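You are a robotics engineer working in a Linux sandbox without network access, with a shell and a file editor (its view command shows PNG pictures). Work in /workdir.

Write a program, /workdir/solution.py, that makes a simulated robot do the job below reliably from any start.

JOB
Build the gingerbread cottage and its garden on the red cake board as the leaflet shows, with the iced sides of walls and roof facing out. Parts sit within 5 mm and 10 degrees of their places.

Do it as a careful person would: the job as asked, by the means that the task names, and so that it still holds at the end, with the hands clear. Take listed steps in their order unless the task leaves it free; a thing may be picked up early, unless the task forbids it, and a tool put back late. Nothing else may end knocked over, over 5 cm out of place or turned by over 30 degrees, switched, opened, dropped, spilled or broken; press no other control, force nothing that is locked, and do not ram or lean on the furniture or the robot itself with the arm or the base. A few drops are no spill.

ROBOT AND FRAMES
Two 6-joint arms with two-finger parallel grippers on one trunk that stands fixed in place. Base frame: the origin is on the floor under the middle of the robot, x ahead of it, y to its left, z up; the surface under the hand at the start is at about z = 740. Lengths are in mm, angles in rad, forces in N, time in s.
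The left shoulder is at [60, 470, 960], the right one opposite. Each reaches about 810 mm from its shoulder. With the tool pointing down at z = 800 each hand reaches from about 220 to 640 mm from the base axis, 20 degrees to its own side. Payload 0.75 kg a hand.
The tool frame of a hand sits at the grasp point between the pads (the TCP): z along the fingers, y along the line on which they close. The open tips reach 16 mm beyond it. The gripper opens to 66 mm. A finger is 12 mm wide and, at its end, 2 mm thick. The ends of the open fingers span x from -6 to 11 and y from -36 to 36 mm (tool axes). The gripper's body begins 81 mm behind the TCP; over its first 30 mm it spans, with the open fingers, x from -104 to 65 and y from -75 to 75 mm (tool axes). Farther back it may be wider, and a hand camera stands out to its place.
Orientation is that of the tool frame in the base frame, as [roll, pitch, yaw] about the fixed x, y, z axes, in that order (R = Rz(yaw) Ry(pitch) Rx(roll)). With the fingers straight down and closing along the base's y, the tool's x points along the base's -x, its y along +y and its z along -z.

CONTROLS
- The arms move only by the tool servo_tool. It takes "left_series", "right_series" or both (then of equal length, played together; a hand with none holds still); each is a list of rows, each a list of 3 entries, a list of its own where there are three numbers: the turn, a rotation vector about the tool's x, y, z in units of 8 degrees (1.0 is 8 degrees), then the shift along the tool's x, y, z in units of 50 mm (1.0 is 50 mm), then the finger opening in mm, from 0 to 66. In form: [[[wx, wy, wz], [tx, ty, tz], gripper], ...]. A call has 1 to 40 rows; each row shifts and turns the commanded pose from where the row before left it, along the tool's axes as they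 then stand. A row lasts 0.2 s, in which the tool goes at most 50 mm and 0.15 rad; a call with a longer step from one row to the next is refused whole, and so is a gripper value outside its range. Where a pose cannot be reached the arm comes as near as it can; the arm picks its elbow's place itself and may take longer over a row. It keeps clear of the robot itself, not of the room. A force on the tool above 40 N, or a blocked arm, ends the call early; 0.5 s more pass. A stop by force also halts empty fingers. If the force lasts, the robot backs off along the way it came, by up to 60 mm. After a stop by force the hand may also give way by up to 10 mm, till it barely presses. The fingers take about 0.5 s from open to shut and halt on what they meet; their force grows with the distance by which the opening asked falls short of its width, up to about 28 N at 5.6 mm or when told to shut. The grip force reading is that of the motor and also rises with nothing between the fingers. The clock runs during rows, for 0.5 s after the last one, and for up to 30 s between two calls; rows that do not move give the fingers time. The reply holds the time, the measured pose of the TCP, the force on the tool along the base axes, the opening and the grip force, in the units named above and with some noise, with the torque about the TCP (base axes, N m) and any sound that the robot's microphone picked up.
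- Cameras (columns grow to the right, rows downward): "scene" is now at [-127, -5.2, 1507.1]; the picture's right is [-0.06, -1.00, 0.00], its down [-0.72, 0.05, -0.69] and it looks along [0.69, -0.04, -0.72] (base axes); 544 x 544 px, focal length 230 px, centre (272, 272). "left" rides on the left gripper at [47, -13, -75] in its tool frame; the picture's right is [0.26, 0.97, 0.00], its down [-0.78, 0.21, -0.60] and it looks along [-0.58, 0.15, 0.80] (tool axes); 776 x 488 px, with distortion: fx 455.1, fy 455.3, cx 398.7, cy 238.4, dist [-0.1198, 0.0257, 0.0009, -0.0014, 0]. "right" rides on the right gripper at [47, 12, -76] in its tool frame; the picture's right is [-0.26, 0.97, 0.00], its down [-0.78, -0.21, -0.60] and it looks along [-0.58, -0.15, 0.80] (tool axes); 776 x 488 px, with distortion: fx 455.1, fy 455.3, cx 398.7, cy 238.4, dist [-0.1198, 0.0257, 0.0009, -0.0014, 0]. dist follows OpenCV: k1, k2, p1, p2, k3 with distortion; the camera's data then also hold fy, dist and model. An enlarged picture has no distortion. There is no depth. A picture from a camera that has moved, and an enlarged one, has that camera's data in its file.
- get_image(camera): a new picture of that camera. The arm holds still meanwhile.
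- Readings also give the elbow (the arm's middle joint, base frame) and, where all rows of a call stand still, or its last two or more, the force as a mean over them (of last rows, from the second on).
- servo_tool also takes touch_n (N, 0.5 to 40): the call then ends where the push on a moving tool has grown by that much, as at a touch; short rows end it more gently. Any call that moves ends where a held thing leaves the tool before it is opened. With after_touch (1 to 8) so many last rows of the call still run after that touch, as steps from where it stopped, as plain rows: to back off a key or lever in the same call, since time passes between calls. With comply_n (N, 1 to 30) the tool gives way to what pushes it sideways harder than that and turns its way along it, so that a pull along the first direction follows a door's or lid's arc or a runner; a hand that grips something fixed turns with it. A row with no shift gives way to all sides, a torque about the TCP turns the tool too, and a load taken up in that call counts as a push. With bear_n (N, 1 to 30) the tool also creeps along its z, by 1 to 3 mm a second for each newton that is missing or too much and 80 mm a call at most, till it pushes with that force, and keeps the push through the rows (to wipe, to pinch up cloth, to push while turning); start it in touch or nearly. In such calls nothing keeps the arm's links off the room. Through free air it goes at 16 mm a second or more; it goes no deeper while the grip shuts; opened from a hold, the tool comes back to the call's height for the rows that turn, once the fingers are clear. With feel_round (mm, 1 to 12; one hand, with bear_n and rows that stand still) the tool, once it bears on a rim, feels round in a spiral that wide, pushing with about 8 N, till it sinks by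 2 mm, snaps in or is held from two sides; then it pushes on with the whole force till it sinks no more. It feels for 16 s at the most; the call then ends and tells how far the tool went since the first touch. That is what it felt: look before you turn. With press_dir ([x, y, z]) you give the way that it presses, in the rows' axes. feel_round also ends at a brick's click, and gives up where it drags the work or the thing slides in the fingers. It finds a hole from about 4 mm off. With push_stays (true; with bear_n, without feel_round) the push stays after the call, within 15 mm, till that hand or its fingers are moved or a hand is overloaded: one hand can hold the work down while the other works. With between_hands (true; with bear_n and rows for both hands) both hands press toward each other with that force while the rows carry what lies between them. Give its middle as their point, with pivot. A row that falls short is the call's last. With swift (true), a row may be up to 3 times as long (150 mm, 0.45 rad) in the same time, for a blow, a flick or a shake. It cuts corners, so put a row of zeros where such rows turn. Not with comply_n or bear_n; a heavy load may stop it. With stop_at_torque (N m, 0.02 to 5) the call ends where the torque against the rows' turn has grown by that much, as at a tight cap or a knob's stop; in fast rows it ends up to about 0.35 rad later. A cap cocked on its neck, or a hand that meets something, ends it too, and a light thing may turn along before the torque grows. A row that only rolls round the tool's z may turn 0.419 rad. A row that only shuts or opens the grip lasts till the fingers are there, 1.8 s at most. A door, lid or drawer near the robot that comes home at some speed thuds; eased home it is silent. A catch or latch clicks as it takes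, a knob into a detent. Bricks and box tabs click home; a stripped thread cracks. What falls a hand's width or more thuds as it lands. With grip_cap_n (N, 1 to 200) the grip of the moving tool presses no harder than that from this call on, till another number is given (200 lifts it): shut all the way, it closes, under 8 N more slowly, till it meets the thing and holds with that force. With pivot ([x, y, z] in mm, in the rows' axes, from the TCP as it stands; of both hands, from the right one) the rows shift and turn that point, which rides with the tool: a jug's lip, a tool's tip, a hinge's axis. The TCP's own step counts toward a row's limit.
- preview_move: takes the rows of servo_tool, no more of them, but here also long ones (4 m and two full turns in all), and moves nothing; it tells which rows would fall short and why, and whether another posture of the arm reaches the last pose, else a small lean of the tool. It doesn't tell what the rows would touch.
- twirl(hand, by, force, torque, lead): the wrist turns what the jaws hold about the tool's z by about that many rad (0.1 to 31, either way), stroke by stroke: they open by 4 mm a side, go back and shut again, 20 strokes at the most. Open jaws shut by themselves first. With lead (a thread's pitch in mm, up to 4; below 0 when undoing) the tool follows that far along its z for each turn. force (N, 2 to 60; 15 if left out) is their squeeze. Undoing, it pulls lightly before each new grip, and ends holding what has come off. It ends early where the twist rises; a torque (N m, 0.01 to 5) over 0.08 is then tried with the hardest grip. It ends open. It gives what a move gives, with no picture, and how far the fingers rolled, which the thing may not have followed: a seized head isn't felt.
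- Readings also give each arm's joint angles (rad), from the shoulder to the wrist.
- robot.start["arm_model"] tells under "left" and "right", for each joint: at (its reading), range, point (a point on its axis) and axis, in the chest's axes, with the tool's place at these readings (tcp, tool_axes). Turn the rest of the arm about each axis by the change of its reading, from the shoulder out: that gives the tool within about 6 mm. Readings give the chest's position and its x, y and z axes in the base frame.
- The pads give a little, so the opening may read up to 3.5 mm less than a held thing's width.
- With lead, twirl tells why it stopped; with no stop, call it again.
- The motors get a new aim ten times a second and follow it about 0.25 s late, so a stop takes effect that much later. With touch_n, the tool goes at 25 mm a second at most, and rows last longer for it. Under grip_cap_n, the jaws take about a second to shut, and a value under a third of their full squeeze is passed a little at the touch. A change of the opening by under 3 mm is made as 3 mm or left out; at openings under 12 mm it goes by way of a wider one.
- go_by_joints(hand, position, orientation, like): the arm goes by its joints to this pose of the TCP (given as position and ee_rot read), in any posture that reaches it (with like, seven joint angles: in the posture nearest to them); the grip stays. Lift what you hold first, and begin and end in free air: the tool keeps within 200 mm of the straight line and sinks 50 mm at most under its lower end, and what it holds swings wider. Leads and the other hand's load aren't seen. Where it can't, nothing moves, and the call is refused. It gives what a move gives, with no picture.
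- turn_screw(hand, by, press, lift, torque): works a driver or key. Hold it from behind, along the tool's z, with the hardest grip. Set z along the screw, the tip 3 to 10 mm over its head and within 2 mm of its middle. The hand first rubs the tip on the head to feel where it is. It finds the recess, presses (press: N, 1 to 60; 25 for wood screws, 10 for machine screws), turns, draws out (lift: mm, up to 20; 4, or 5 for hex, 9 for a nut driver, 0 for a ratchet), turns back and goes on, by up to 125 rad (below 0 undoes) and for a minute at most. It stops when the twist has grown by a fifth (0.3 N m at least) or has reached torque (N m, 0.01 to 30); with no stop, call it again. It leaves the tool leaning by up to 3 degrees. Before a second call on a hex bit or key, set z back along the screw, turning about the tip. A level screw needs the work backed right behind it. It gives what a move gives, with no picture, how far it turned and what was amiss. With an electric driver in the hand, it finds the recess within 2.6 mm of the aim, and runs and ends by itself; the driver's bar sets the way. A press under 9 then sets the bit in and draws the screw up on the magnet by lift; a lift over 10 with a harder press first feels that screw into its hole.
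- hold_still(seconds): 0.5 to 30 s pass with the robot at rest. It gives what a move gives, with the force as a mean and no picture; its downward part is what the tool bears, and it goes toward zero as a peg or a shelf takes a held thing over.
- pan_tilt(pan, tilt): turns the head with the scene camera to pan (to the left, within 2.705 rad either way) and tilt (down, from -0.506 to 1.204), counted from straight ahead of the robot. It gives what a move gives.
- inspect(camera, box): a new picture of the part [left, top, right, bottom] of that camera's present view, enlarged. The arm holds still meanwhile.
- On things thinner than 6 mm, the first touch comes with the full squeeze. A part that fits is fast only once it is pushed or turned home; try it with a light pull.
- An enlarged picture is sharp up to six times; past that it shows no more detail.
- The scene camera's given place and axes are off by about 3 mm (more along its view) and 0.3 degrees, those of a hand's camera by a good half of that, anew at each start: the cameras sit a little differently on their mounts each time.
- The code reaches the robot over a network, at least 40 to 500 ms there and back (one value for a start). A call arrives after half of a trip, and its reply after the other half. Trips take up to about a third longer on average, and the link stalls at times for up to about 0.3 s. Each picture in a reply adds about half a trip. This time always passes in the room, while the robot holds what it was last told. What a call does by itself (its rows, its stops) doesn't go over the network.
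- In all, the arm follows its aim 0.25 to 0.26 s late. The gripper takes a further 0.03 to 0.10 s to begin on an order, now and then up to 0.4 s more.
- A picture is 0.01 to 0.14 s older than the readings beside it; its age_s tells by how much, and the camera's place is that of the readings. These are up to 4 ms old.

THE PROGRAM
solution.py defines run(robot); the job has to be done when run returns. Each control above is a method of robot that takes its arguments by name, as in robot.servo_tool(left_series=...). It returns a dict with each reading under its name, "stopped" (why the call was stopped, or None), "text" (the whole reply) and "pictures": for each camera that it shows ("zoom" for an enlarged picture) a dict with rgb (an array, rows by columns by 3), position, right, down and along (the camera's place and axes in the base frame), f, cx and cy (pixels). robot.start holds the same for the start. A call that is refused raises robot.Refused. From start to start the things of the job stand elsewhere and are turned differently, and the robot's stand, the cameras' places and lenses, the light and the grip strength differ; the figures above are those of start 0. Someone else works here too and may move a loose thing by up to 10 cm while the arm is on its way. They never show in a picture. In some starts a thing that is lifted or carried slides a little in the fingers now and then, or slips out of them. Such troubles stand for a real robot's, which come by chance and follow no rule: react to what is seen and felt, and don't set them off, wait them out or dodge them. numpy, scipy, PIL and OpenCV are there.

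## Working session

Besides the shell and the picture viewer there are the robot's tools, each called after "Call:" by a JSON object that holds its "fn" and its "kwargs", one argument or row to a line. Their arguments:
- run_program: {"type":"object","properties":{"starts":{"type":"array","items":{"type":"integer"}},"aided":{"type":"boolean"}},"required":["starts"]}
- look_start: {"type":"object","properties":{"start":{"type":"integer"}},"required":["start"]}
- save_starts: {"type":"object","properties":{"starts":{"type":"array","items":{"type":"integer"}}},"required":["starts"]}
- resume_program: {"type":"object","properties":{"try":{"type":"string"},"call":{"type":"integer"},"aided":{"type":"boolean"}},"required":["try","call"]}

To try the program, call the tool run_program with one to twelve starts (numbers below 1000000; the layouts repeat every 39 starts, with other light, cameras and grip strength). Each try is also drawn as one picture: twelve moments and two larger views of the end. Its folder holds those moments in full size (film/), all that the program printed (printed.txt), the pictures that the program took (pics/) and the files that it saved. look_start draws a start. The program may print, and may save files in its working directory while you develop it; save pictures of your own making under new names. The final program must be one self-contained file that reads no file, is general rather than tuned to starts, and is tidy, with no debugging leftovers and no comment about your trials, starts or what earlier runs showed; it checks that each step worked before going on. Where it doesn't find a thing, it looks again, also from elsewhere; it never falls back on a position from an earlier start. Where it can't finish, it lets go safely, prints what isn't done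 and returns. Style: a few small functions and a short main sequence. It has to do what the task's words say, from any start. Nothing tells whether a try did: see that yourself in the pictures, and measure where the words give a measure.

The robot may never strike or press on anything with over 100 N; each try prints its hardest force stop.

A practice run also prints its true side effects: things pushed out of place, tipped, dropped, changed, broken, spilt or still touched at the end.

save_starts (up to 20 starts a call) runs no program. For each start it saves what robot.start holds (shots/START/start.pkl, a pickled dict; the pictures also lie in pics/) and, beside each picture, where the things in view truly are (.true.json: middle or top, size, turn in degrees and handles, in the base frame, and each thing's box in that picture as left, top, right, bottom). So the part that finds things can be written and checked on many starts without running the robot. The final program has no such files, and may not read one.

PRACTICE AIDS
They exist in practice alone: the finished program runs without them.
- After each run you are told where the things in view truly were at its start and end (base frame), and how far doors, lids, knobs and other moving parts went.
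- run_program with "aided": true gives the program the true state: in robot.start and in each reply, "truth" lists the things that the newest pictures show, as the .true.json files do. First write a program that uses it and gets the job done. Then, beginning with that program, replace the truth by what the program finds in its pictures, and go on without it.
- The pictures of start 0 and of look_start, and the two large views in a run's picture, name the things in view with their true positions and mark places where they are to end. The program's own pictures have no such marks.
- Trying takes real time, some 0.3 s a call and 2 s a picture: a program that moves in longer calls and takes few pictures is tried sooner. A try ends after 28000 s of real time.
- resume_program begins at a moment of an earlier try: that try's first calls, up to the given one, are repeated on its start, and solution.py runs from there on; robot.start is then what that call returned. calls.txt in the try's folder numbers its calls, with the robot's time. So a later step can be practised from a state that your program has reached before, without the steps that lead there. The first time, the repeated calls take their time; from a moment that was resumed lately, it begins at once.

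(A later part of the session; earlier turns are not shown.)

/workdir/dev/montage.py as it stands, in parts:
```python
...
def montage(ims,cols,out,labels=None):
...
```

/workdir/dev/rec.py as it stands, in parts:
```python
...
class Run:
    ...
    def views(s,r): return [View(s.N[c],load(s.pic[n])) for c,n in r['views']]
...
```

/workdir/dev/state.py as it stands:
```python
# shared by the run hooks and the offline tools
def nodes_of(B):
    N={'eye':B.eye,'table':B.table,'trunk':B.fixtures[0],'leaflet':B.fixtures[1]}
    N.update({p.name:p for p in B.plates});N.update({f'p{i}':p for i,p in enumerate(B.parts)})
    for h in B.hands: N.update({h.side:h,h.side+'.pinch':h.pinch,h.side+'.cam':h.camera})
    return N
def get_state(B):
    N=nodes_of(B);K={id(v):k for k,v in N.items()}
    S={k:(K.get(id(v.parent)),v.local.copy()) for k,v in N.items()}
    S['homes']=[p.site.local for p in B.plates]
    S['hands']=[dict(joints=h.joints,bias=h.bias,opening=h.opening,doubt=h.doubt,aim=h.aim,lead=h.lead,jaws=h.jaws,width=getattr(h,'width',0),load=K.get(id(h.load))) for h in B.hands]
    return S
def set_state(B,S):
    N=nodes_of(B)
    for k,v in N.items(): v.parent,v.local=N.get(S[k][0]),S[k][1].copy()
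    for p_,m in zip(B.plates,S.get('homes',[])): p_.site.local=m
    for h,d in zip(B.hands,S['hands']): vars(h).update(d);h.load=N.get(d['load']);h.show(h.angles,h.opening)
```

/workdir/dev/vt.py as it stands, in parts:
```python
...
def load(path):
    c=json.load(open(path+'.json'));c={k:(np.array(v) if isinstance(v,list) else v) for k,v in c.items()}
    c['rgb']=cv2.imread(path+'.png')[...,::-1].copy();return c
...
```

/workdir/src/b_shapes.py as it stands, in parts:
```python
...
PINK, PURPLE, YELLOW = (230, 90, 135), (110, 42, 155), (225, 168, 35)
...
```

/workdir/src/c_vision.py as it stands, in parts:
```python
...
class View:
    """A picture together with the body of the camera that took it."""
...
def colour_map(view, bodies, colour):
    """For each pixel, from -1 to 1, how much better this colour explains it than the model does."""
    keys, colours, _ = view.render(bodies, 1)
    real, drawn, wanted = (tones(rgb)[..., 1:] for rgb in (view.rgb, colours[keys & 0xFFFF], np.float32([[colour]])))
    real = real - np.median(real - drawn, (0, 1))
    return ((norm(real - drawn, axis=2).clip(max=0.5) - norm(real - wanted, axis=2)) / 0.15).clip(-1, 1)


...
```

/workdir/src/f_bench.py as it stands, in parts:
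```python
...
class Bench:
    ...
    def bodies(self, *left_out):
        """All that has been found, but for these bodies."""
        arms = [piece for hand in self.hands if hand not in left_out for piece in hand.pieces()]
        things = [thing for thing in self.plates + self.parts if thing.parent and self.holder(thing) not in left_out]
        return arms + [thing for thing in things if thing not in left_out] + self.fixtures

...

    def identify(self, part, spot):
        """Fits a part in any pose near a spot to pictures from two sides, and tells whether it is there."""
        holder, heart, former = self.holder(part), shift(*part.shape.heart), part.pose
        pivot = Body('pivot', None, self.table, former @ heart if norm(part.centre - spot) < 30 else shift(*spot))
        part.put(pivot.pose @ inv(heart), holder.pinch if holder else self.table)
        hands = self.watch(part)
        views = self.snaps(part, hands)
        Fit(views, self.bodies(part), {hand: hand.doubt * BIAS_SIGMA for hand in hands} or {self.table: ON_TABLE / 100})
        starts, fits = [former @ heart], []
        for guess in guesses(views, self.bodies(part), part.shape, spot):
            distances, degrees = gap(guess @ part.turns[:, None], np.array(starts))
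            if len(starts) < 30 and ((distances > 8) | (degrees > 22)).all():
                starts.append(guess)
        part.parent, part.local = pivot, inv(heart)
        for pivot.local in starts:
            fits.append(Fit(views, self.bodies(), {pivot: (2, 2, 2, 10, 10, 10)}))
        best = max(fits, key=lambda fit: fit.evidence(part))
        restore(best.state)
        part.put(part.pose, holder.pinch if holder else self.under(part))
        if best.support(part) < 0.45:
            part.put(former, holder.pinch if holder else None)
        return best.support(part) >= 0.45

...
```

Call:
{"fn": "run_program", "kwargs": {
  "starts": [0,1,3,9,10,11,14,21,22,25,29,34],
  "aided": true
}}

```text
start 0: the program ran to its end; ended at 57 s after 30 calls; force stops 0; side effects: none; picture: runs/013_start0/film.png
truly, at the start (base frame, mm): gingerbread side wall middle [440.0, 185.0, 785.0], turned -87.0 degrees; gingerbread side wall middle [494.0, 188.0, 785.0], turned -87.0 degrees; gingerbread door gable middle [656.0, 197.0, 807.0], turned -87.0 degrees; gingerbread window gable middle [710.0, 201.0, 807.0], turned -87.0 degrees; gingerbread roof panel middle [548.0, 191.0, 798.0], turned -87.0 degrees; gingerbread roof panel middle [602.0, 194.0, 798.0], turned -87.0 degrees; gingerbread chimney middle [534.0, 301.0, 771.0], turned -87.0 degrees; tree cookie middle [645.0, -300.0, 788.0], turned -90.0 degrees; tree cookie middle [645.0, -375.0, 788.0], turned -90.0 degrees; tree cookie middle [645.0, -450.0, 788.0], turned -90.0 degrees; lollipop middle [432.0, -262.0, 756.0], turned 172.0 degrees; lollipop middle [720.0, -409.0, 759.0], turned -3.0 degrees; gingerbread fence middle [515.0, -325.0, 770.0], turned -90.0 degrees;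 gingerbread fence middle [515.0, -425.0, 770.0], turned -90.0 degrees; gumdrop middle [614.0, -336.0, 762.0], turned 156.0 degrees; gumdrop middle [573.0, -359.0, 762.0], turned -88.0 degrees
truly, at the end (base frame, mm): gingerbread side wall middle [440.0, 185.0, 785.0], turned -87.0 degrees; gingerbread side wall middle [494.0, 188.0, 785.0], turned -87.0 degrees; gingerbread door gable middle [656.0, 197.0, 807.0], turned -87.0 degrees; gingerbread window gable middle [710.0, 201.0, 807.0], turned -87.0 degrees; sugar door middle [459.0, 296.0, 773.0], turned 3.0 degrees; gingerbread roof panel middle [548.0, 191.0, 798.0], turned -87.0 degrees; gingerbread roof panel middle [602.0, 194.0, 798.0], turned -87.0 degrees; gingerbread chimney middle [534.0, 301.0, 771.0], turned -87.0 degrees; tree cookie middle [645.0, -300.0, 788.0], turned -90.0 degrees; tree cookie middle [645.0, -375.0, 788.0], turned -90.0 degrees; tree cookie middle [645.0, -450.0, 788.0], turned -90.0 degrees; lollipop middle [432.0, -262.0, 756.0], turned 172.0 degrees; lollipop middle [720.0, -409.0, 759.0], turned -3.0 degrees; gingerbread fence middle [515.0, -325.0, 770.0], turned -90.0 degrees; gingerbread fence middle [515.0, -425.0, 770.0], turned -90.0 degrees; gumdrop middle [614.0, -336.0, 762.0], turned 156.0 degrees

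start 1: the program ran to its end; ended at 124 s after 41 calls; force stops 0; side effects: none; picture: runs/013_start1/film.png
truly, at the start (base frame, mm): gingerbread side wall middle [396.0, 198.0, 785.0], turned -96.0 degrees; gingerbread side wall middle [450.0, 192.0, 785.0], turned -96.0 degrees; gingerbread door gable middle [611.0, 174.0, 807.0], turned -96.0 degrees; gingerbread window gable middle [665.0, 168.0, 807.0], turned -96.0 degrees; sugar door middle [434.0, 304.0, 773.0], turned -6.0 degrees; gingerbread roof panel middle [504.0, 186.0, 798.0], turned -96.0 degrees; gingerbread roof panel middle [557.0, 180.0, 798.0], turned -96.0 degrees; gingerbread chimney middle [508.0, 296.0, 771.0], turned -96.0 degrees; tree cookie middle [595.0, -300.0, 788.0], turned -90.0 degrees; tree cookie middle [595.0, -375.0, 788.0], turned -90.0 degrees; tree cookie middle [595.0, -450.0, 788.0], turned -90.0 degrees; lollipop middle [478.0, -243.0, 748.0], turned -54.0 degrees; lollipop middle [372.0, -416.0, 754.0], turned -135.0 degrees; gingerbread fence middle [465.0, -325.0, 770.0], turned -90.0 degrees; gingerbread fence middle [465.0, -425.0, 770.0], turned -90.0 degrees; gumdrop middle [561.0, -299.0, 762.0], turned 107.0 degrees
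truly, at the end (base frame, mm): gingerbread side wall middle [396.0, 198.0, 785.0], turned -96.0 degrees; gingerbread side wall middle [450.0, 192.0, 785.0], turned -96.0 degrees; gingerbread door gable middle [611.0, 174.0, 807.0], turned -96.0 degrees; gingerbread window gable middle [665.0, 168.0, 807.0], turned -96.0 degrees; sugar door middle [434.0, 304.0, 773.0], turned -6.0 degrees; gingerbread roof panel middle [504.0, 186.0, 798.0], turned -96.0 degrees; gingerbread roof panel middle [557.0, 180.0, 798.0], turned -96.0 degrees; gingerbread chimney middle [508.0, 296.0, 771.0], turned -96.0 degrees; tree cookie middle [595.0, -300.0, 788.0], turned -90.0 degrees; tree cookie middle [595.0, -375.0, 788.0], turned -90.0 degrees; tree cookie middle [595.0, -450.0, 788.0], turned -90.0 degrees; lollipop middle [478.0, -243.0, 748.0], turned -54.0 degrees; lollipop middle [372.0, -416.0, 754.0], turned -135.0 degrees; gingerbread fence middle [465.0, -325.0, 770.0], turned -90.0 degrees; gingerbread fence middle [465.0, -425.0, 770.0], turned -90.0 degrees; gumdrop middle [561.0, -299.0, 762.0], turned 107.0 degrees

start 3: the program ran to its end; ended at 263 s after 100 calls; force stops 0; side effects: none; picture: runs/013_start3/film.png
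truly, at the start (base frame, mm): gingerbread side wall middle [340.0, 180.0, 785.0], turned -90.0 degrees; gingerbread side wall middle [394.0, 180.0, 785.0], turned -90.0 degrees; gingerbread door gable middle [556.0, 180.0, 807.0], turned -90.0 degrees; gingerbread window gable middle [610.0, 180.0, 807.0], turned -90.0 degrees; sugar door middle [365.0, 290.0, 773.0], turned 0.0 degrees; gingerbread roof panel middle [448.0, 180.0, 798.0], turned -90.0 degrees; gingerbread roof panel middle [502.0, 180.0, 798.0], turned -90.0 degrees; gingerbread chimney middle [320.0, 282.0, 771.0], turned -6.0 degrees; tree cookie middle [553.0, -298.0, 788.0], turned -92.0 degrees; tree cookie middle [550.0, -373.0, 788.0], turned -92.0 degrees; tree cookie middle [547.0, -448.0, 788.0], turned -92.0 degrees; lollipop middle [458.0, -283.0, 759.0], turned 60.0 degrees; lollipop middle [334.0, -370.0, 757.0], turned -125.0 degrees; gingerbread fence middle [422.0, -318.0, 770.0], turned -92.0 degrees; gingerbread fence middle [418.0, -418.0, 770.0], turned -92.0 degrees; gumdrop middle [393.0, -259.0, 762.0], turned 133.0 degrees
truly, at the end (base frame, mm): gingerbread side wall middle [340.0, 180.0, 785.0], turned -90.0 degrees; gingerbread side wall middle [394.0, 180.0, 785.0], turned -90.0 degrees; gingerbread door gable middle [556.0, 180.0, 807.0], turned -90.0 degrees; gingerbread window gable middle [610.0, 180.0, 807.0], turned -90.0 degrees; sugar door middle [365.0, 290.0, 773.0], turned 0.0 degrees; gingerbread roof panel middle [448.0, 180.0, 798.0], turned -90.0 degrees; gingerbread roof panel middle [502.0, 180.0, 798.0], turned -90.0 degrees; gingerbread chimney middle [320.0, 282.0, 771.0], turned -6.0 degrees; tree cookie middle [553.0, -298.0, 788.0],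 turned -92.0 degrees; tree cookie middle [550.0, -373.0, 788.0], turned -92.0 degrees; tree cookie middle [547.0, -448.0, 788.0], turned -92.0 degrees; lollipop middle [458.0, -283.0, 759.0], turned 60.0 degrees; lollipop middle [334.0, -370.0, 757.0], turned -125.0 degrees; gingerbread fence middle [422.0, -318.0, 770.0], turned -92.0 degrees; gingerbread fence middle [418.0, -418.0, 770.0], turned -92.0 degrees; gumdrop middle [393.0, -259.0, 762.0], turned 133.0 degrees
Traceback (most recent call last):
  File "solution.py", line 1663, in run
    try: (globals().get('experiment') or _run)(_Robot(robot))
         ~~~~~~~~~~~~~~~~~~~~~~~~~~~~~~~~~~~~~^^^^^^^^^^^^^^^
  File "solution.py", line 1675, in experiment
    bench.find(bench.parts[7])
    ~~~~~~~~~~^^^^^^^^^^^^^^^^
  File "solution.py", line 1413, in find
    raise Setback(f'the {part.name} is not to be found')
<run_path>.Setback: the chimney is not to be found

start 9: the program ran to its end; ended at 75 s after 32 calls; force stops 0; side effects: none; picture: runs/013_start9/film.png
truly, at the start (base frame, mm): gingerbread side wall middle [290.0, 324.0, 785.0], turned -87.0 degrees; gingerbread side wall middle [344.0, 327.0, 785.0], turned -87.0 degrees; gingerbread door gable middle [506.0, 336.0, 807.0], turned -87.0 degrees; gingerbread window gable middle [560.0, 339.0, 807.0], turned -87.0 degrees; sugar door middle [309.0, 435.0, 773.0], turned 3.0 degrees; gingerbread roof panel middle [398.0, 330.0, 798.0], turned -87.0 degrees; gingerbread roof panel middle [452.0, 333.0, 798.0], turned -87.0 degrees; gingerbread chimney middle [384.0, 439.0, 771.0], turned -87.0 degrees; tree cookie middle [495.0, -150.0, 788.0], turned -90.0 degrees; tree cookie middle [495.0, -225.0, 788.0],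 turned -90.0 degrees; tree cookie middle [495.0, -300.0, 788.0], turned -90.0 degrees; lollipop middle [437.0, -146.0, 759.0], turned -72.0 degrees; lollipop middle [578.0, -212.0, 771.0], turned -63.0 degrees; gingerbread fence middle [365.0, -175.0, 770.0], turned -90.0 degrees; gingerbread fence middle [365.0, -275.0, 770.0], turned -90.0 degrees; gumdrop middle [389.0, -121.0, 762.0], turned -86.0 degrees
truly, at the end (base frame, mm): gingerbread side wall middle [290.0, 324.0, 785.0], turned -87.0 degrees; gingerbread side wall middle [344.0, 327.0, 785.0], turned -87.0 degrees; gingerbread door gable middle [506.0, 336.0, 807.0], turned -87.0 degrees; gingerbread window gable middle [560.0, 339.0, 807.0], turned -87.0 degrees; sugar door middle [309.0, 435.0, 773.0], turned 3.0 degrees; gingerbread roof panel middle [398.0, 330.0, 798.0], turned -87.0 degrees; gingerbread roof panel middle [452.0, 333.0, 798.0], turned -87.0 degrees; gingerbread chimney middle [384.0, 439.0, 771.0], turned -87.0 degrees; tree cookie middle [495.0, -150.0, 788.0], turned -90.0 degrees; tree cookie middle [495.0, -225.0, 788.0], turned -90.0 degrees; tree cookie middle [495.0, -300.0, 788.0], turned -90.0 degrees; lollipop middle [437.0, -146.0, 759.0], turned -72.0 degrees; lollipop middle [578.0, -212.0, 771.0], turned -63.0 degrees; gingerbread fence middle [365.0, -175.0, 770.0], turned -90.0 degrees; gingerbread fence middle [365.0, -275.0, 770.0], turned -90.0 degrees; gumdrop middle [389.0, -121.0, 762.0], turned -86.0 degrees

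start 10: the program ran to its end; ended at 63 s after 31 calls; force stops 0; side effects: none; picture: runs/013_start10/film.png
truly, at the start (base frame, mm): gingerbread side wall middle [442.0, 338.0, 785.0], turned -93.0 degrees; gingerbread side wall middle [496.0, 335.0, 785.0], turned -93.0 degrees; gingerbread door gable middle [658.0, 326.0, 807.0], turned -93.0 degrees; gingerbread window gable middle [712.0, 323.0, 807.0], turned -93.0 degrees; sugar door middle [473.0, 446.0, 773.0], turned -3.0 degrees; gingerbread roof panel middle [550.0, 332.0, 798.0], turned -93.0 degrees; gingerbread roof panel middle [604.0, 329.0, 798.0], turned -93.0 degrees; gingerbread chimney middle [548.0, 442.0, 771.0], turned -93.0 degrees; tree cookie middle [638.0, -165.0, 788.0], turned -95.0 degrees; tree cookie middle [632.0, -239.0, 788.0], turned -95.0 degrees; tree cookie middle [626.0, -314.0, 788.0], turned -95.0 degrees; lollipop middle [572.0, -115.0, 754.0], turned -53.0 degrees; lollipop middle [597.0, -270.0, 759.0], turned -82.0 degrees; gingerbread fence middle [507.0, -179.0, 770.0], turned -95.0 degrees; gingerbread fence middle [499.0, -279.0, 770.0], turned -95.0 degrees; gumdrop middle [462.0, -176.0, 762.0], turned 122.0 degrees
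truly, at the end (base frame, mm): gingerbread side wall middle [442.0, 338.0, 785.0], turned -93.0 degrees; gingerbread side wall middle [496.0, 335.0, 785.0], turned -93.0 degrees; gingerbread door gable middle [658.0, 326.0, 807.0], turned -93.0 degrees; gingerbread window gable middle [712.0, 323.0, 807.0], turned -93.0 degrees; sugar door middle [473.0, 446.0, 773.0], turned -3.0 degrees; gingerbread roof panel middle [550.0, 332.0, 798.0], turned -93.0 degrees; gingerbread roof panel middle [604.0, 329.0, 798.0], turned -93.0 degrees; gingerbread chimney middle [548.0, 442.0, 771.0], turned -93.0 degrees; tree cookie middle [638.0, -165.0, 788.0], turned -95.0 degrees; tree cookie middle [632.0, -239.0, 788.0], turned -95.0 degrees; tree cookie middle [626.0, -314.0, 788.0], turned -95.0 degrees; lollipop middle [572.0, -115.0, 754.0], turned -53.0 degrees; lollipop middle [597.0, -270.0, 759.0], turned -82.0 degrees; gingerbread fence middle [507.0, -179.0, 770.0], turned -95.0 degrees; gingerbread fence middle [499.0, -279.0, 770.0], turned -95.0 degrees; gumdrop middle [462.0, -176.0, 762.0], turned 122.0 degrees

start 11: the program ran to its end; ended at 86 s after 39 calls; force stops 0; side effects: none; picture: runs/013_start11/film.png
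truly, at the start (base frame, mm): gingerbread side wall middle [299.0, 134.0, 785.0], turned -93.0 degrees; gingerbread side wall middle [353.0, 132.0, 785.0], turned -93.0 degrees; gingerbread door gable middle [514.0, 125.0, 807.0], turned -93.0 degrees; gingerbread window gable middle [568.0, 122.0, 807.0], turned -93.0 degrees; sugar door middle [329.0, 243.0, 773.0], turned -3.0 degrees; gingerbread roof panel middle [406.0, 129.0, 798.0], turned -93.0 degrees; gingerbread roof panel middle [460.0, 127.0, 798.0], turned -93.0 degrees; gingerbread chimney middle [404.0, 240.0, 771.0], turned -93.0 degrees; tree cookie middle [495.0, -350.0, 788.0], turned -90.0 degrees; tree cookie middle [495.0, -425.0, 788.0], turned -90.0 degrees; tree cookie middle [495.0, -500.0, 788.0], turned -90.0 degrees; lollipop middle [272.0, -409.0, 754.0], turned -109.0 degrees; lollipop middle [555.0, -497.0, 759.0], turned -126.0 degrees; gingerbread fence middle [365.0, -375.0, 770.0], turned -90.0 degrees; gingerbread fence middle [365.0, -475.0, 770.0], turned -90.0 degrees; gumdrop middle [463.0, -362.0, 762.0], turned 37.0 degrees
truly, at the end (base frame, mm): gingerbread side wall middle [299.0, 134.0, 785.0], turned -93.0 degrees; gingerbread side wall middle [353.0, 132.0, 785.0], turned -93.0 degrees; gingerbread door gable middle [514.0, 125.0, 807.0], turned -93.0 degrees; gingerbread window gable middle [568.0, 122.0, 807.0], turned -93.0 degrees; sugar door middle [329.0, 243.0, 773.0], turned -3.0 degrees; gingerbread roof panel middle [406.0, 129.0, 798.0], turned -93.0 degrees; gingerbread roof panel middle [460.0, 127.0, 798.0], turned -93.0 degrees; gingerbread chimney middle [404.0, 240.0, 771.0], turned -93.0 degrees; tree cookie middle [495.0, -350.0, 788.0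], turned -90.0 degrees; tree cookie middle [495.0, -425.0, 788.0], turned -90.0 degrees; tree cookie middle [495.0, -500.0, 788.0], turned -90.0 degrees; lollipop middle [272.0, -409.0, 754.0], turned -109.0 degrees; lollipop middle [555.0, -497.0, 759.0], turned -126.0 degrees; gingerbread fence middle [365.0, -375.0, 770.0], turned -90.0 degrees; gingerbread fence middle [365.0, -475.0, 770.0], turned -90.0 degrees; gumdrop middle [463.0, -362.0, 762.0], turned 37.0 degrees

start 14: the program ran to its end; ended at 83 s after 31 calls; force stops 0; side effects: none; picture: runs/013_start14/film.png
truly, at the start (base frame, mm): gingerbread side wall middle [452.0, 240.0, 785.0], turned -91.0 degrees; gingerbread side wall middle [506.0, 238.0, 785.0], turned -91.0 degrees; gingerbread door gable middle [668.0, 235.0, 807.0], turned -91.0 degrees; gingerbread window gable middle [722.0, 233.0, 807.0], turned -91.0 degrees; gingerbread roof panel middle [560.0, 237.0, 798.0], turned -91.0 degrees; gingerbread roof panel middle [614.0, 236.0, 798.0], turned -91.0 degrees; gingerbread chimney middle [554.0, 347.0, 771.0], turned -91.0 degrees; tree cookie middle [630.0, -266.0, 788.0], turned -94.0 degrees; tree cookie middle [625.0, -341.0, 788.0], turned -94.0 degrees; tree cookie middle [620.0, -416.0, 788.0], turned -94.0 degrees; lollipop middle [496.0, -219.0, 757.0], turned 46.0 degrees; lollipop middle [466.0, -455.0, 753.0], turned 97.0 degrees; gingerbread fence middle [498.0, -282.0, 770.0], turned -94.0 degrees; gingerbread fence middle [492.0, -382.0, 770.0], turned -94.0 degrees; gumdrop middle [595.0, -257.0, 762.0], turned -175.0 degrees; gumdrop middle [520.0, -421.0, 762.0], turned 37.0 degrees
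truly, at the end (base frame, mm): gingerbread side wall middle [452.0, 240.0, 785.0], turned -91.0 degrees; gingerbread side wall middle [506.0, 238.0, 785.0], turned -91.0 degrees; gingerbread door gable middle [668.0, 235.0, 807.0], turned -91.0 degrees; gingerbread window gable middle [722.0, 233.0, 807.0], turned -91.0 degrees; sugar door middle [479.0, 349.0, 773.0], turned -1.0 degrees; gingerbread roof panel middle [560.0, 237.0, 798.0], turned -91.0 degrees; gingerbread roof panel middle [614.0, 236.0, 798.0], turned -91.0 degrees; gingerbread chimney middle [554.0, 347.0, 771.0], turned -91.0 degrees; tree cookie middle [630.0, -266.0, 788.0], turned -94.0 degrees; tree cookie middle [625.0, -341.0, 788.0], turned -94.0 degrees; tree cookie middle [620.0, -416.0, 788.0], turned -94.0 degrees; lollipop middle [496.0, -219.0, 757.0], turned 46.0 degrees; lollipop middle [466.0, -455.0, 753.0], turned 97.0 degrees; gingerbread fence middle [498.0, -282.0, 770.0], turned -94.0 degrees; gingerbread fence middle [492.0, -382.0, 770.0], turned -94.0 degrees; gumdrop middle [595.0, -257.0, 762.0], turned -175.0 degrees

start 21: the program ran to its end; ended at 79 s after 37 calls; force stops 0; side effects: none; picture: runs/013_start21/film.png
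truly, at the start (base frame, mm): gingerbread side wall middle [294.0, 338.0, 785.0], turned -94.0 degrees; gingerbread side wall middle [348.0, 334.0, 785.0], turned -94.0 degrees; gingerbread door gable middle [509.0, 324.0, 807.0], turned -94.0 degrees; gingerbread window gable middle [563.0, 320.0, 807.0], turned -94.0 degrees; sugar door middle [326.0, 446.0, 773.0], turned -4.0 degrees; gingerbread roof panel middle [402.0, 331.0, 798.0], turned -94.0 degrees; gingerbread roof panel middle [456.0, 327.0, 798.0], turned -94.0 degrees; gingerbread chimney middle [379.0, 446.0, 771.0], turned 176.0 degrees; tree cookie middle [495.0, -150.0, 788.0], turned -90.0 degrees; tree cookie middle [495.0, -225.0, 788.0], turned -90.0 degrees; tree cookie middle [495.0, -300.0, 788.0], turned -90.0 degrees; lollipop middle [452.0, -164.0, 759.0], turned 31.0 degrees; lollipop middle [528.0, -215.0, 759.0], turned 155.0 degrees; gingerbread fence middle [365.0, -175.0, 770.0], turned -90.0 degrees; gingerbread fence middle [365.0, -275.0, 770.0], turned -90.0 degrees; gumdrop middle [260.0, -88.0, 749.0], turned -131.0 degrees
truly, at the end (base frame, mm): gingerbread side wall middle [294.0, 338.0, 785.0], turned -94.0 degrees; gingerbread side wall middle [348.0, 334.0, 785.0], turned -94.0 degrees; gingerbread door gable middle [509.0, 324.0, 807.0], turned -94.0 degrees; gingerbread window gable middle [563.0, 320.0, 807.0], turned -94.0 degrees; sugar door middle [326.0, 446.0, 773.0], turned -4.0 degrees; gingerbread roof panel middle [402.0, 331.0, 798.0], turned -94.0 degrees; gingerbread roof panel middle [456.0, 327.0, 798.0], turned -94.0 degrees; gingerbread chimney middle [379.0, 446.0, 771.0], turned 176.0 degrees; tree cookie middle [495.0, -150.0, 788.0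], turned -90.0 degrees; tree cookie middle [495.0, -225.0, 788.0], turned -90.0 degrees; tree cookie middle [495.0, -300.0, 788.0], turned -90.0 degrees; lollipop middle [452.0, -164.0, 759.0], turned 31.0 degrees; lollipop middle [528.0, -215.0, 759.0], turned 155.0 degrees; gingerbread fence middle [365.0, -175.0, 770.0], turned -90.0 degrees; gingerbread fence middle [365.0, -275.0, 770.0], turned -90.0 degrees; gumdrop middle [260.0, -88.0, 749.0], turned -131.0 degrees

start 22: the program ran to its end; ended at 82 s after 32 calls; force stops 0; side effects: none; picture: runs/013_start22/film.png
truly, at the start (base frame, mm): gingerbread side wall middle [340.0, 180.0, 785.0], turned -90.0 degrees; gingerbread side wall middle [394.0, 180.0, 785.0], turned -90.0 degrees; gingerbread door gable middle [556.0, 180.0, 807.0], turned -90.0 degrees; gingerbread window gable middle [610.0, 180.0, 807.0], turned -90.0 degrees; sugar door middle [365.0, 290.0, 773.0], turned 0.0 degrees; gingerbread roof panel middle [448.0, 180.0, 798.0], turned -90.0 degrees; gingerbread roof panel middle [502.0, 180.0, 798.0], turned -90.0 degrees; gingerbread chimney middle [440.0, 290.0, 771.0], turned -90.0 degrees; tree cookie middle [559.0, -307.0, 788.0], turned -93.0 degrees; tree cookie middle [555.0, -382.0, 788.0], turned -93.0 degrees; tree cookie middle [552.0, -457.0, 788.0], turned -93.0 degrees; lollipop middle [354.0, -263.0, 757.0], turned 172.0 degrees; lollipop middle [409.0, -483.0, 759.0], turned 1.0 degrees; gingerbread fence middle [428.0, -326.0, 770.0], turned -93.0 degrees; gingerbread fence middle [423.0, -426.0, 770.0], turned -93.0 degrees; gumdrop middle [453.0, -328.0, 762.0], turned 86.0 degrees
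truly, at the end (base frame, mm): gingerbread side wall middle [340.0, 180.0, 785.0], turned -90.0 degrees; gingerbread side wall middle [394.0, 180.0, 785.0], turned -90.0 degrees; gingerbread door gable middle [556.0, 180.0, 807.0], turned -90.0 degrees; gingerbread window gable middle [610.0, 180.0, 807.0], turned -90.0 degrees; sugar door middle [365.0, 290.0, 773.0], turned 0.0 degrees; gingerbread roof panel middle [448.0, 180.0, 798.0], turned -90.0 degrees; gingerbread roof panel middle [502.0, 180.0, 798.0], turned -90.0 degrees; gingerbread chimney middle [440.0, 290.0, 771.0], turned -90.0 degrees; tree cookie middle [559.0, -307.0, 788.0], turned -93.0 degrees; tree cookie middle [555.0, -382.0, 788.0], turned -93.0 degrees; tree cookie middle [552.0, -457.0, 788.0], turned -93.0 degrees; lollipop middle [354.0, -263.0, 757.0], turned 172.0 degrees; lollipop middle [409.0, -483.0, 759.0], turned 1.0 degrees; gingerbread fence middle [428.0, -326.0, 770.0], turned -93.0 degrees; gingerbread fence middle [423.0, -426.0, 770.0], turned -93.0 degrees; gumdrop middle [453.0, -328.0, 762.0], turned 86.0 degrees

start 25: the program ran to its end; ended at 103 s after 40 calls; force stops 0; side effects: none; picture: runs/013_start25/film.png
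truly, at the start (base frame, mm): gingerbread side wall middle [390.0, 130.0, 785.0], turned -90.0 degrees; gingerbread side wall middle [444.0, 130.0, 785.0], turned -90.0 degrees; gingerbread door gable middle [606.0, 130.0, 807.0], turned -90.0 degrees; gingerbread window gable middle [660.0, 130.0, 807.0], turned -90.0 degrees; sugar door middle [415.0, 240.0, 773.0], turned 0.0 degrees; gingerbread roof panel middle [498.0, 130.0, 798.0], turned -90.0 degrees; gingerbread roof panel middle [552.0, 130.0, 798.0], turned -90.0 degrees; gingerbread chimney middle [490.0, 240.0, 771.0], turned -90.0 degrees; tree cookie middle [595.0, -350.0, 788.0], turned -90.0 degrees; tree cookie middle [595.0, -425.0, 788.0], turned -90.0 degrees; tree cookie middle [595.0, -500.0, 788.0], turned -90.0 degrees; lollipop middle [393.0, -335.0, 761.0], turned -149.0 degrees; lollipop middle [495.0, -476.0, 759.0], turned -1.0 degrees; gingerbread fence middle [465.0, -375.0, 770.0], turned -90.0 degrees; gingerbread fence middle [465.0, -475.0, 770.0], turned -90.0 degrees; gumdrop middle [499.0, -299.0, 749.0], turned 0.0 degrees
truly, at the end (base frame, mm): gingerbread side wall middle [390.0, 130.0, 785.0], turned -90.0 degrees; gingerbread side wall middle [444.0, 130.0, 785.0], turned -90.0 degrees; gingerbread door gable middle [606.0, 130.0, 807.0], turned -90.0 degrees; gingerbread window gable middle [660.0, 130.0, 807.0], turned -90.0 degrees; sugar door middle [415.0, 240.0, 773.0], turned 0.0 degrees; gingerbread roof panel middle [498.0, 130.0, 798.0], turned -90.0 degrees; gingerbread roof panel middle [552.0, 130.0, 798.0], turned -90.0 degrees; gingerbread chimney middle [490.0, 240.0, 771.0], turned -90.0 degrees; tree cookie middle [595.0, -350.0, 788.0],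 turned -90.0 degrees; tree cookie middle [595.0, -425.0, 788.0], turned -90.0 degrees; tree cookie middle [595.0, -500.0, 788.0], turned -90.0 degrees; lollipop middle [393.0, -335.0, 761.0], turned -149.0 degrees; lollipop middle [495.0, -476.0, 759.0], turned -1.0 degrees; gingerbread fence middle [465.0, -375.0, 770.0], turned -90.0 degrees; gingerbread fence middle [465.0, -475.0, 770.0], turned -90.0 degrees; gumdrop middle [499.0, -299.0, 749.0], turned 0.0 degrees

start 29: the program ran to its end; ended at 116 s after 41 calls; force stops 0; side effects: none; picture: runs/013_start29/film.png
truly, at the start (base frame, mm): gingerbread side wall middle [390.0, 222.0, 785.0], turned -87.0 degrees; gingerbread side wall middle [444.0, 225.0, 785.0], turned -87.0 degrees; gingerbread door gable middle [606.0, 232.0, 807.0], turned -87.0 degrees; gingerbread window gable middle [660.0, 235.0, 807.0], turned -87.0 degrees; sugar door middle [410.0, 333.0, 773.0], turned 3.0 degrees; gingerbread roof panel middle [498.0, 227.0, 798.0], turned -87.0 degrees; gingerbread roof panel middle [552.0, 230.0, 798.0], turned -87.0 degrees; gingerbread chimney middle [485.0, 337.0, 771.0], turned -87.0 degrees; tree cookie middle [595.0, -250.0, 788.0], turned -90.0 degrees; tree cookie middle [595.0, -325.0, 788.0], turned -90.0 degrees; tree cookie middle [595.0, -400.0, 788.0], turned -90.0 degrees; lollipop middle [437.0, -284.0, 760.0], turned -27.0 degrees; lollipop middle [549.0, -397.0, 759.0], turned 3.0 degrees; gingerbread fence middle [465.0, -275.0, 770.0], turned -90.0 degrees; gingerbread fence middle [465.0, -375.0, 770.0], turned -90.0 degrees; gumdrop middle [506.0, -193.0, 750.0], turned -25.0 degrees
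truly, at the end (base frame, mm): gingerbread side wall middle [390.0, 222.0, 785.0], turned -87.0 degrees; gingerbread side wall middle [444.0, 225.0, 785.0], turned -87.0 degrees; gingerbread door gable middle [606.0, 232.0, 807.0], turned -87.0 degrees; gingerbread window gable middle [660.0, 235.0, 807.0], turned -87.0 degrees; sugar door middle [410.0, 333.0, 773.0], turned 3.0 degrees; gingerbread roof panel middle [498.0, 227.0, 798.0], turned -87.0 degrees; gingerbread roof panel middle [552.0, 230.0, 798.0], turned -87.0 degrees; gingerbread chimney middle [485.0, 337.0, 771.0], turned -87.0 degrees; tree cookie middle [595.0, -250.0, 788.0], turned -90.0 degrees; tree cookie middle [595.0, -325.0, 788.0], turned -90.0 degrees; tree cookie middle [595.0, -400.0, 788.0], turned -90.0 degrees; lollipop middle [437.0, -284.0, 760.0], turned -27.0 degrees; lollipop middle [549.0, -397.0, 759.0], turned 3.0 degrees; gingerbread fence middle [465.0, -275.0, 770.0], turned -90.0 degrees; gingerbread fence middle [465.0, -375.0, 770.0], turned -90.0 degrees; gumdrop middle [506.0, -193.0, 750.0], turned -25.0 degrees

start 34: the program ran to its end; ended at 115 s after 43 calls; force stops 0; side effects: none; picture: runs/013_start34/film.png
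truly, at the start (base frame, mm): gingerbread side wall middle [441.0, 166.0, 785.0], turned -87.0 degrees; gingerbread side wall middle [495.0, 169.0, 785.0], turned -87.0 degrees; gingerbread door gable middle [657.0, 178.0, 807.0], turned -87.0 degrees; gingerbread window gable middle [711.0, 181.0, 807.0], turned -87.0 degrees; gingerbread roof panel middle [549.0, 172.0, 798.0], turned -87.0 degrees; gingerbread roof panel middle [603.0, 175.0, 798.0], turned -87.0 degrees; gingerbread chimney middle [535.0, 282.0, 771.0], turned -87.0 degrees; tree cookie middle [645.0, -300.0, 788.0], turned -90.0 degrees; tree cookie middle [645.0, -375.0, 788.0], turned -90.0 degrees; tree cookie middle [645.0, -450.0, 788.0], turned -90.0 degrees; lollipop middle [595.0, -254.0, 753.0], turned -123.0 degrees; lollipop middle [494.0, -494.0, 754.0], turned -131.0 degrees; gingerbread fence middle [515.0, -325.0, 770.0], turned -90.0 degrees; gingerbread fence middle [515.0, -425.0, 770.0], turned -90.0 degrees; gumdrop middle [431.0, -209.0, 749.0], turned -64.0 degrees; gumdrop middle [696.0, -375.0, 762.0], turned 18.0 degrees
truly, at the end (base frame, mm): gingerbread side wall middle [441.0, 166.0, 785.0], turned -87.0 degrees; gingerbread side wall middle [495.0, 169.0, 785.0], turned -87.0 degrees; gingerbread door gable middle [657.0, 178.0, 807.0], turned -87.0 degrees; gingerbread window gable middle [711.0, 181.0, 807.0], turned -87.0 degrees; sugar door middle [460.0, 278.0, 773.0], turned 3.0 degrees; gingerbread roof panel middle [549.0, 172.0, 798.0], turned -87.0 degrees; gingerbread roof panel middle [603.0, 175.0, 798.0], turned -87.0 degrees; gingerbread chimney middle [535.0, 282.0, 771.0], turned -87.0 degrees; tree cookie middle [645.0, -300.0, 788.0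], turned -90.0 degrees; tree cookie middle [645.0, -375.0, 788.0], turned -90.0 degrees; tree cookie middle [645.0, -450.0, 788.0], turned -90.0 degrees; lollipop middle [595.0, -254.0, 753.0], turned -123.0 degrees; lollipop middle [494.0, -494.0, 754.0], turned -131.0 degrees; gingerbread fence middle [515.0, -325.0, 770.0], turned -90.0 degrees; gingerbread fence middle [515.0, -425.0, 770.0], turned -90.0 degrees; gumdrop middle [696.0, -375.0, 762.0], turned 18.0 degrees
```

```bash
cd /workdir; awk 'NR%4==0' tmp/mem.log | cut -c1-110 | head -14; pkill -f 'seq 1 120'; for d in runs/013*; do echo $d; grep -E 'identify|END' $d/dev.log | sed -E 's/identify //; s/cpu [0-9.]+ est-true \[ *-?[0-9]{2,3}\..*//; s/est-true \[.*[0-9]{2}\..*\].*//; s/^\[[0-9]+ [0-9]+s\]//; s/ gumdrop//' | cut -c1-120 | head -9; done
```

```text
runs/013_start0
 lollipop True at [ 435.8 -260.4  755.9] tilt 103 on table cpu 2.2 est-true [ 3.8  1.6 -0.1] tilt 104 lollipop
 lollipop False at [ 0.   0.  31.3] tilt 0 on None 
 lollipop False at [ 0.   0.  31.3] tilt 0 on None 
 lollipop False at [ 0.   0.  31.3] tilt 0 on None 
 yellow True at [ 497.9 -478.6  758.3] tilt 79 on tray 
 yellow True at [ 564.  -436.6  757.3] tilt 134 on tray 
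 END cpu 15.581886187
runs/013_start1
 lollipop False at [ 0.   0.  31.3] tilt 0 on None 
 lollipop False at [ 0.   0.  31.3] tilt 0 on None 
 lollipop True at [ 551.9 -293.8  747.9] tilt 59 on tray cpu 2.2 
 lollipop False at [ 0.   0.  31.3] tilt 0 on None 
 lollipop False at [ 0.   0.  31.3] tilt 0 on None 
 lollipop True at [ 530.3 -449.8  751. ] tilt 68 on tray 
 yellow True at [ 563.6 -393.9  756.9] tilt 43 on tray 
 yellow True at [ 628.9 -351.6  757.1] tilt 87 on tray 
 END cpu 20.364744616
runs/013_start10
 lollipop False at [ 0.   0.  31.3] tilt 0 on None 
 lollipop False at [ 0.   0.  31.3] tilt 0 on None 
 lollipop True at [582.4 -99.1 769.3] tilt 146 on table 
 lollipop True at [ 458.6 -189.6  759.3] tilt 92 on tray cpu 1.9 
 yellow True at [ 565.9 -305.9  757.7] tilt 132 on tray 
 yellow True at [ 747.  -276.1  748.2] tilt 88 on table 
 END cpu 15.512658047
runs/013_start11
 lollipop False at [ 0.   0.  31.3] tilt 0 on None 
 lollipop False at [ 0.   0.  31.3] tilt 0 on None 
 lollipop True at [ 532.8 -466.7  751.3] tilt 57 on tray 
 lollipop False at [ 0.   0.  31.3] tilt 0 on None 
 lollipop False at [ 0.   0.  31.3] tilt 0 on None 
 lollipop False at [ 0.   0.  31.3] tilt 0 on None 
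 yellow True at [ 316.3 -488.8  757.6] tilt 56 on tray 
 yellow True at [ 567.5 -442.7  757.7] tilt 81 on tray 
 END cpu 19.277553466
runs/013_start14
 lollipop False at [ 0.   0.  31.3] tilt 0 on None 
 lollipop True at [ 503.5 -400.7  754.6] tilt 73 on tray 
 lollipop False at [ 0.   0.  31.3] tilt 0 on None 
 lollipop True at [ 501.9 -248.3  766.9] tilt 98 on tray cpu 2.0 
 yellow True at [ 457.9 -307.6  756.1] tilt 144 on tray 
 yellow True at [ 669.2 -316.5  757.5] tilt 126 on tray 
 END cpu 15.862789226
runs/013_start21
 lollipop False at [ 0.   0.  31.3] tilt 0 on None 
 lollipop False at [ 0.   0.  31.3] tilt 0 on None 
 lollipop True at [ 547.2 -209.5  753.4] tilt 61 on tray 
 lollipop False at [ 0.   0.  31.3] tilt 0 on None 
 lollipop True at [ 289.6 -216.7  745.7] tilt 53 on tray 
 purple True at [254.5 -85.  747.9] tilt 137 on table cpu 2.0 est-true [-5.5  3.  -1.1] tilt 92 gumdrop
 yellow True at [ 594.1 -241.9  747.6] tilt 141 on table 
 yellow True at [ 522.4 -264.5  757.7] tilt 80 on tray cpu 1.9 
 END cpu 19.561425504
runs/013_start22
 lollipop False at [ 0.   0.  31.3] tilt 0 on None 
 lollipop False at [ 0.   0.  31.3] tilt 0 on None 
 lollipop False at [ 0.   0.  31.3] tilt 0 on None 
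 lollipop True at [ 353.  -266.   758.6] tilt 110 on table cpu 1.8 est-true [-1.  -3.   1.6] tilt 110 lollipop
 yellow True at [ 505.1 -407.4  760.6] tilt 130 on tray 
 yellow True at [ 612.1 -366.7  758.1] tilt 44 on tray 
 END cpu 15.603105295
runs/013_start25
 lollipop False at [ 0.   0.  31.3] tilt 0 on None 
 lollipop False at [ 0.   0.  31.3] tilt 0 on None 
 lollipop True at [ 538.2 -523.3  775.6] tilt 140 on tray 
 lollipop False at [ 0.   0.  31.3] tilt 0 on None 
 lollipop False at [ 0.   0.  31.3] tilt 0 on None 
 lollipop True at [ 499.7 -484.6  777.2] tilt 128 on tray cpu 2.1 
 yellow True at [ 385.7 -435.7  760.7] tilt 131 on tray 
 yellow True at [ 662.2 -483.7  757. ] tilt 132 on tray 
 END cpu 20.135679264
runs/013_start29
 lollipop False at [ 0.   0.  31.3] tilt 0 on None 
 lollipop False at [ 0.   0.  31.3] tilt 0 on None 
 lollipop False at [ 0.   0.  31.3] tilt 0 on None 
 lollipop False at [ 0.   0.  31.3] tilt 0 on None 
 lollipop True at [ 461.1 -252.1  756.9] tilt 73 on tray cpu 2.2 
 purple True at [ 513.8 -200.6  753.3] tilt 111 on table cpu 2.2 est-true [ 7.8 -7.6  3.3] tilt 153 gumdrop
 yellow True at [ 695.1 -407.7  749.3] tilt 130 on table 
 yellow True at [ 654.6 -339.9  763.3] tilt 5 on tray 
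 END cpu 20.252079906
runs/013_start3
 lollipop False at [ 0.   0.  31.3] tilt 0 on None 
 lollipop False at [ 0.   0.  31.3] tilt 0 on None 
 lollipop True at [ 465.8 -280.8  773.8] tilt 119 on tray cpu 2.2 
 lollipop False at [ 0.   0.  31.3] tilt 0 on None 
 lollipop False at [ 0.   0.  31.3] tilt 0 on None 
 lollipop True at [ 507.  -445.8  755. ] tilt 80 on tray 
 yellow True at [ 400.  -483.3  760.2] tilt 137 on tray 
 yellow True at [ 368.9 -440.   758.6] tilt 46 on tray 
 chimney False at [438.8 285.2 770.6] tilt 2 on None 
runs/013_start34
 lollipop False at [ 0.   0.  31.3] tilt 0 on None 
 lollipop False at [ 0.   0.  31.3] tilt 0 on None 
 lollipop True at [ 695.5 -392.9  763. ] tilt 103 on tray cpu 2.2 
 lollipop False at [ 0.   0.  31.3] tilt 0 on None 
 lollipop False at [ 0.   0.  31.3] tilt 0 on None 
 lollipop True at [ 489.2 -489.8  754.4] tilt 95 on table cpu 1.8 est-true [-4.8  4.2  0.4] tilt 100 lollipop
 purple True at [ 428.3 -205.6  748.2] tilt 41 on table cpu 2.1 est-true [-2.7  3.4 -0.8] tilt 92 gumdrop
 yellow True at [ 482.1 -355.2  756.1] tilt 74 on tray 
 yellow True at [ 604.3 -458.   756.9] tilt 51 on tray 
runs/013_start9
 lollipop True at [ 433.4 -158.7  772.9] tilt 117 on tray cpu 2.4 
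 lollipop False at [ 0.   0.  31.3] tilt 0 on None 
 lollipop False at [ 0.   0.  31.3] tilt 0 on None 
 lollipop False at [ 0.   0.  31.3] tilt 0 on None 
 yellow True at [ 273.9 -326.3  759.4] tilt 63 on table 
 yellow True at [ 406.1 -314.3  762.9] tilt 4 on tray 
 END cpu 15.558264804
```

```bash
cd /workdir && cat > tmp/m3.py <<'E'
import sys;sys.path.insert(0,'/workdir/dev')
from rec import *
ims=[];labs=[]
for run in ('013_start0','013_start21','013_start1'):
    R=Run(run);F=[f for f in R.fits if f.get('what')=='identify']
    r=F[0];set_state(R.B,r['pre']);R.B.park=lambda *a:0
    for p_ in R.B.parts[11:13]+R.B.parts[15:]: p_.parent=None
    k=sorted(R.pic);v=View(R.B.eye,load(R.pic[k[6]]))
    m=[colour_map(v,R.B.bodies(),c) for c in (PINK,PURPLE,YELLOW)]
    ims+=[v.rgb[120:420,244:544,::-1].copy(),np.uint8(127+127*np.stack(m[::-1],2))[120:420,244:544]];labs+=[run,'map']
    ims=[cv2.resize(i,(450,450)) for i in ims]
    for r in (F[0],F[-1]):
        v=R.views(r)[-1];ims.append(v.rgb[:,144:632,::-1].copy());labs.append('')
    ims=[cv2.resize(i,(450,450)) for i in ims]
montage(ims,4,'/workdir/tmp/a.png',labs)
E
python tmp/m3.py
```

```text
(no output)
```

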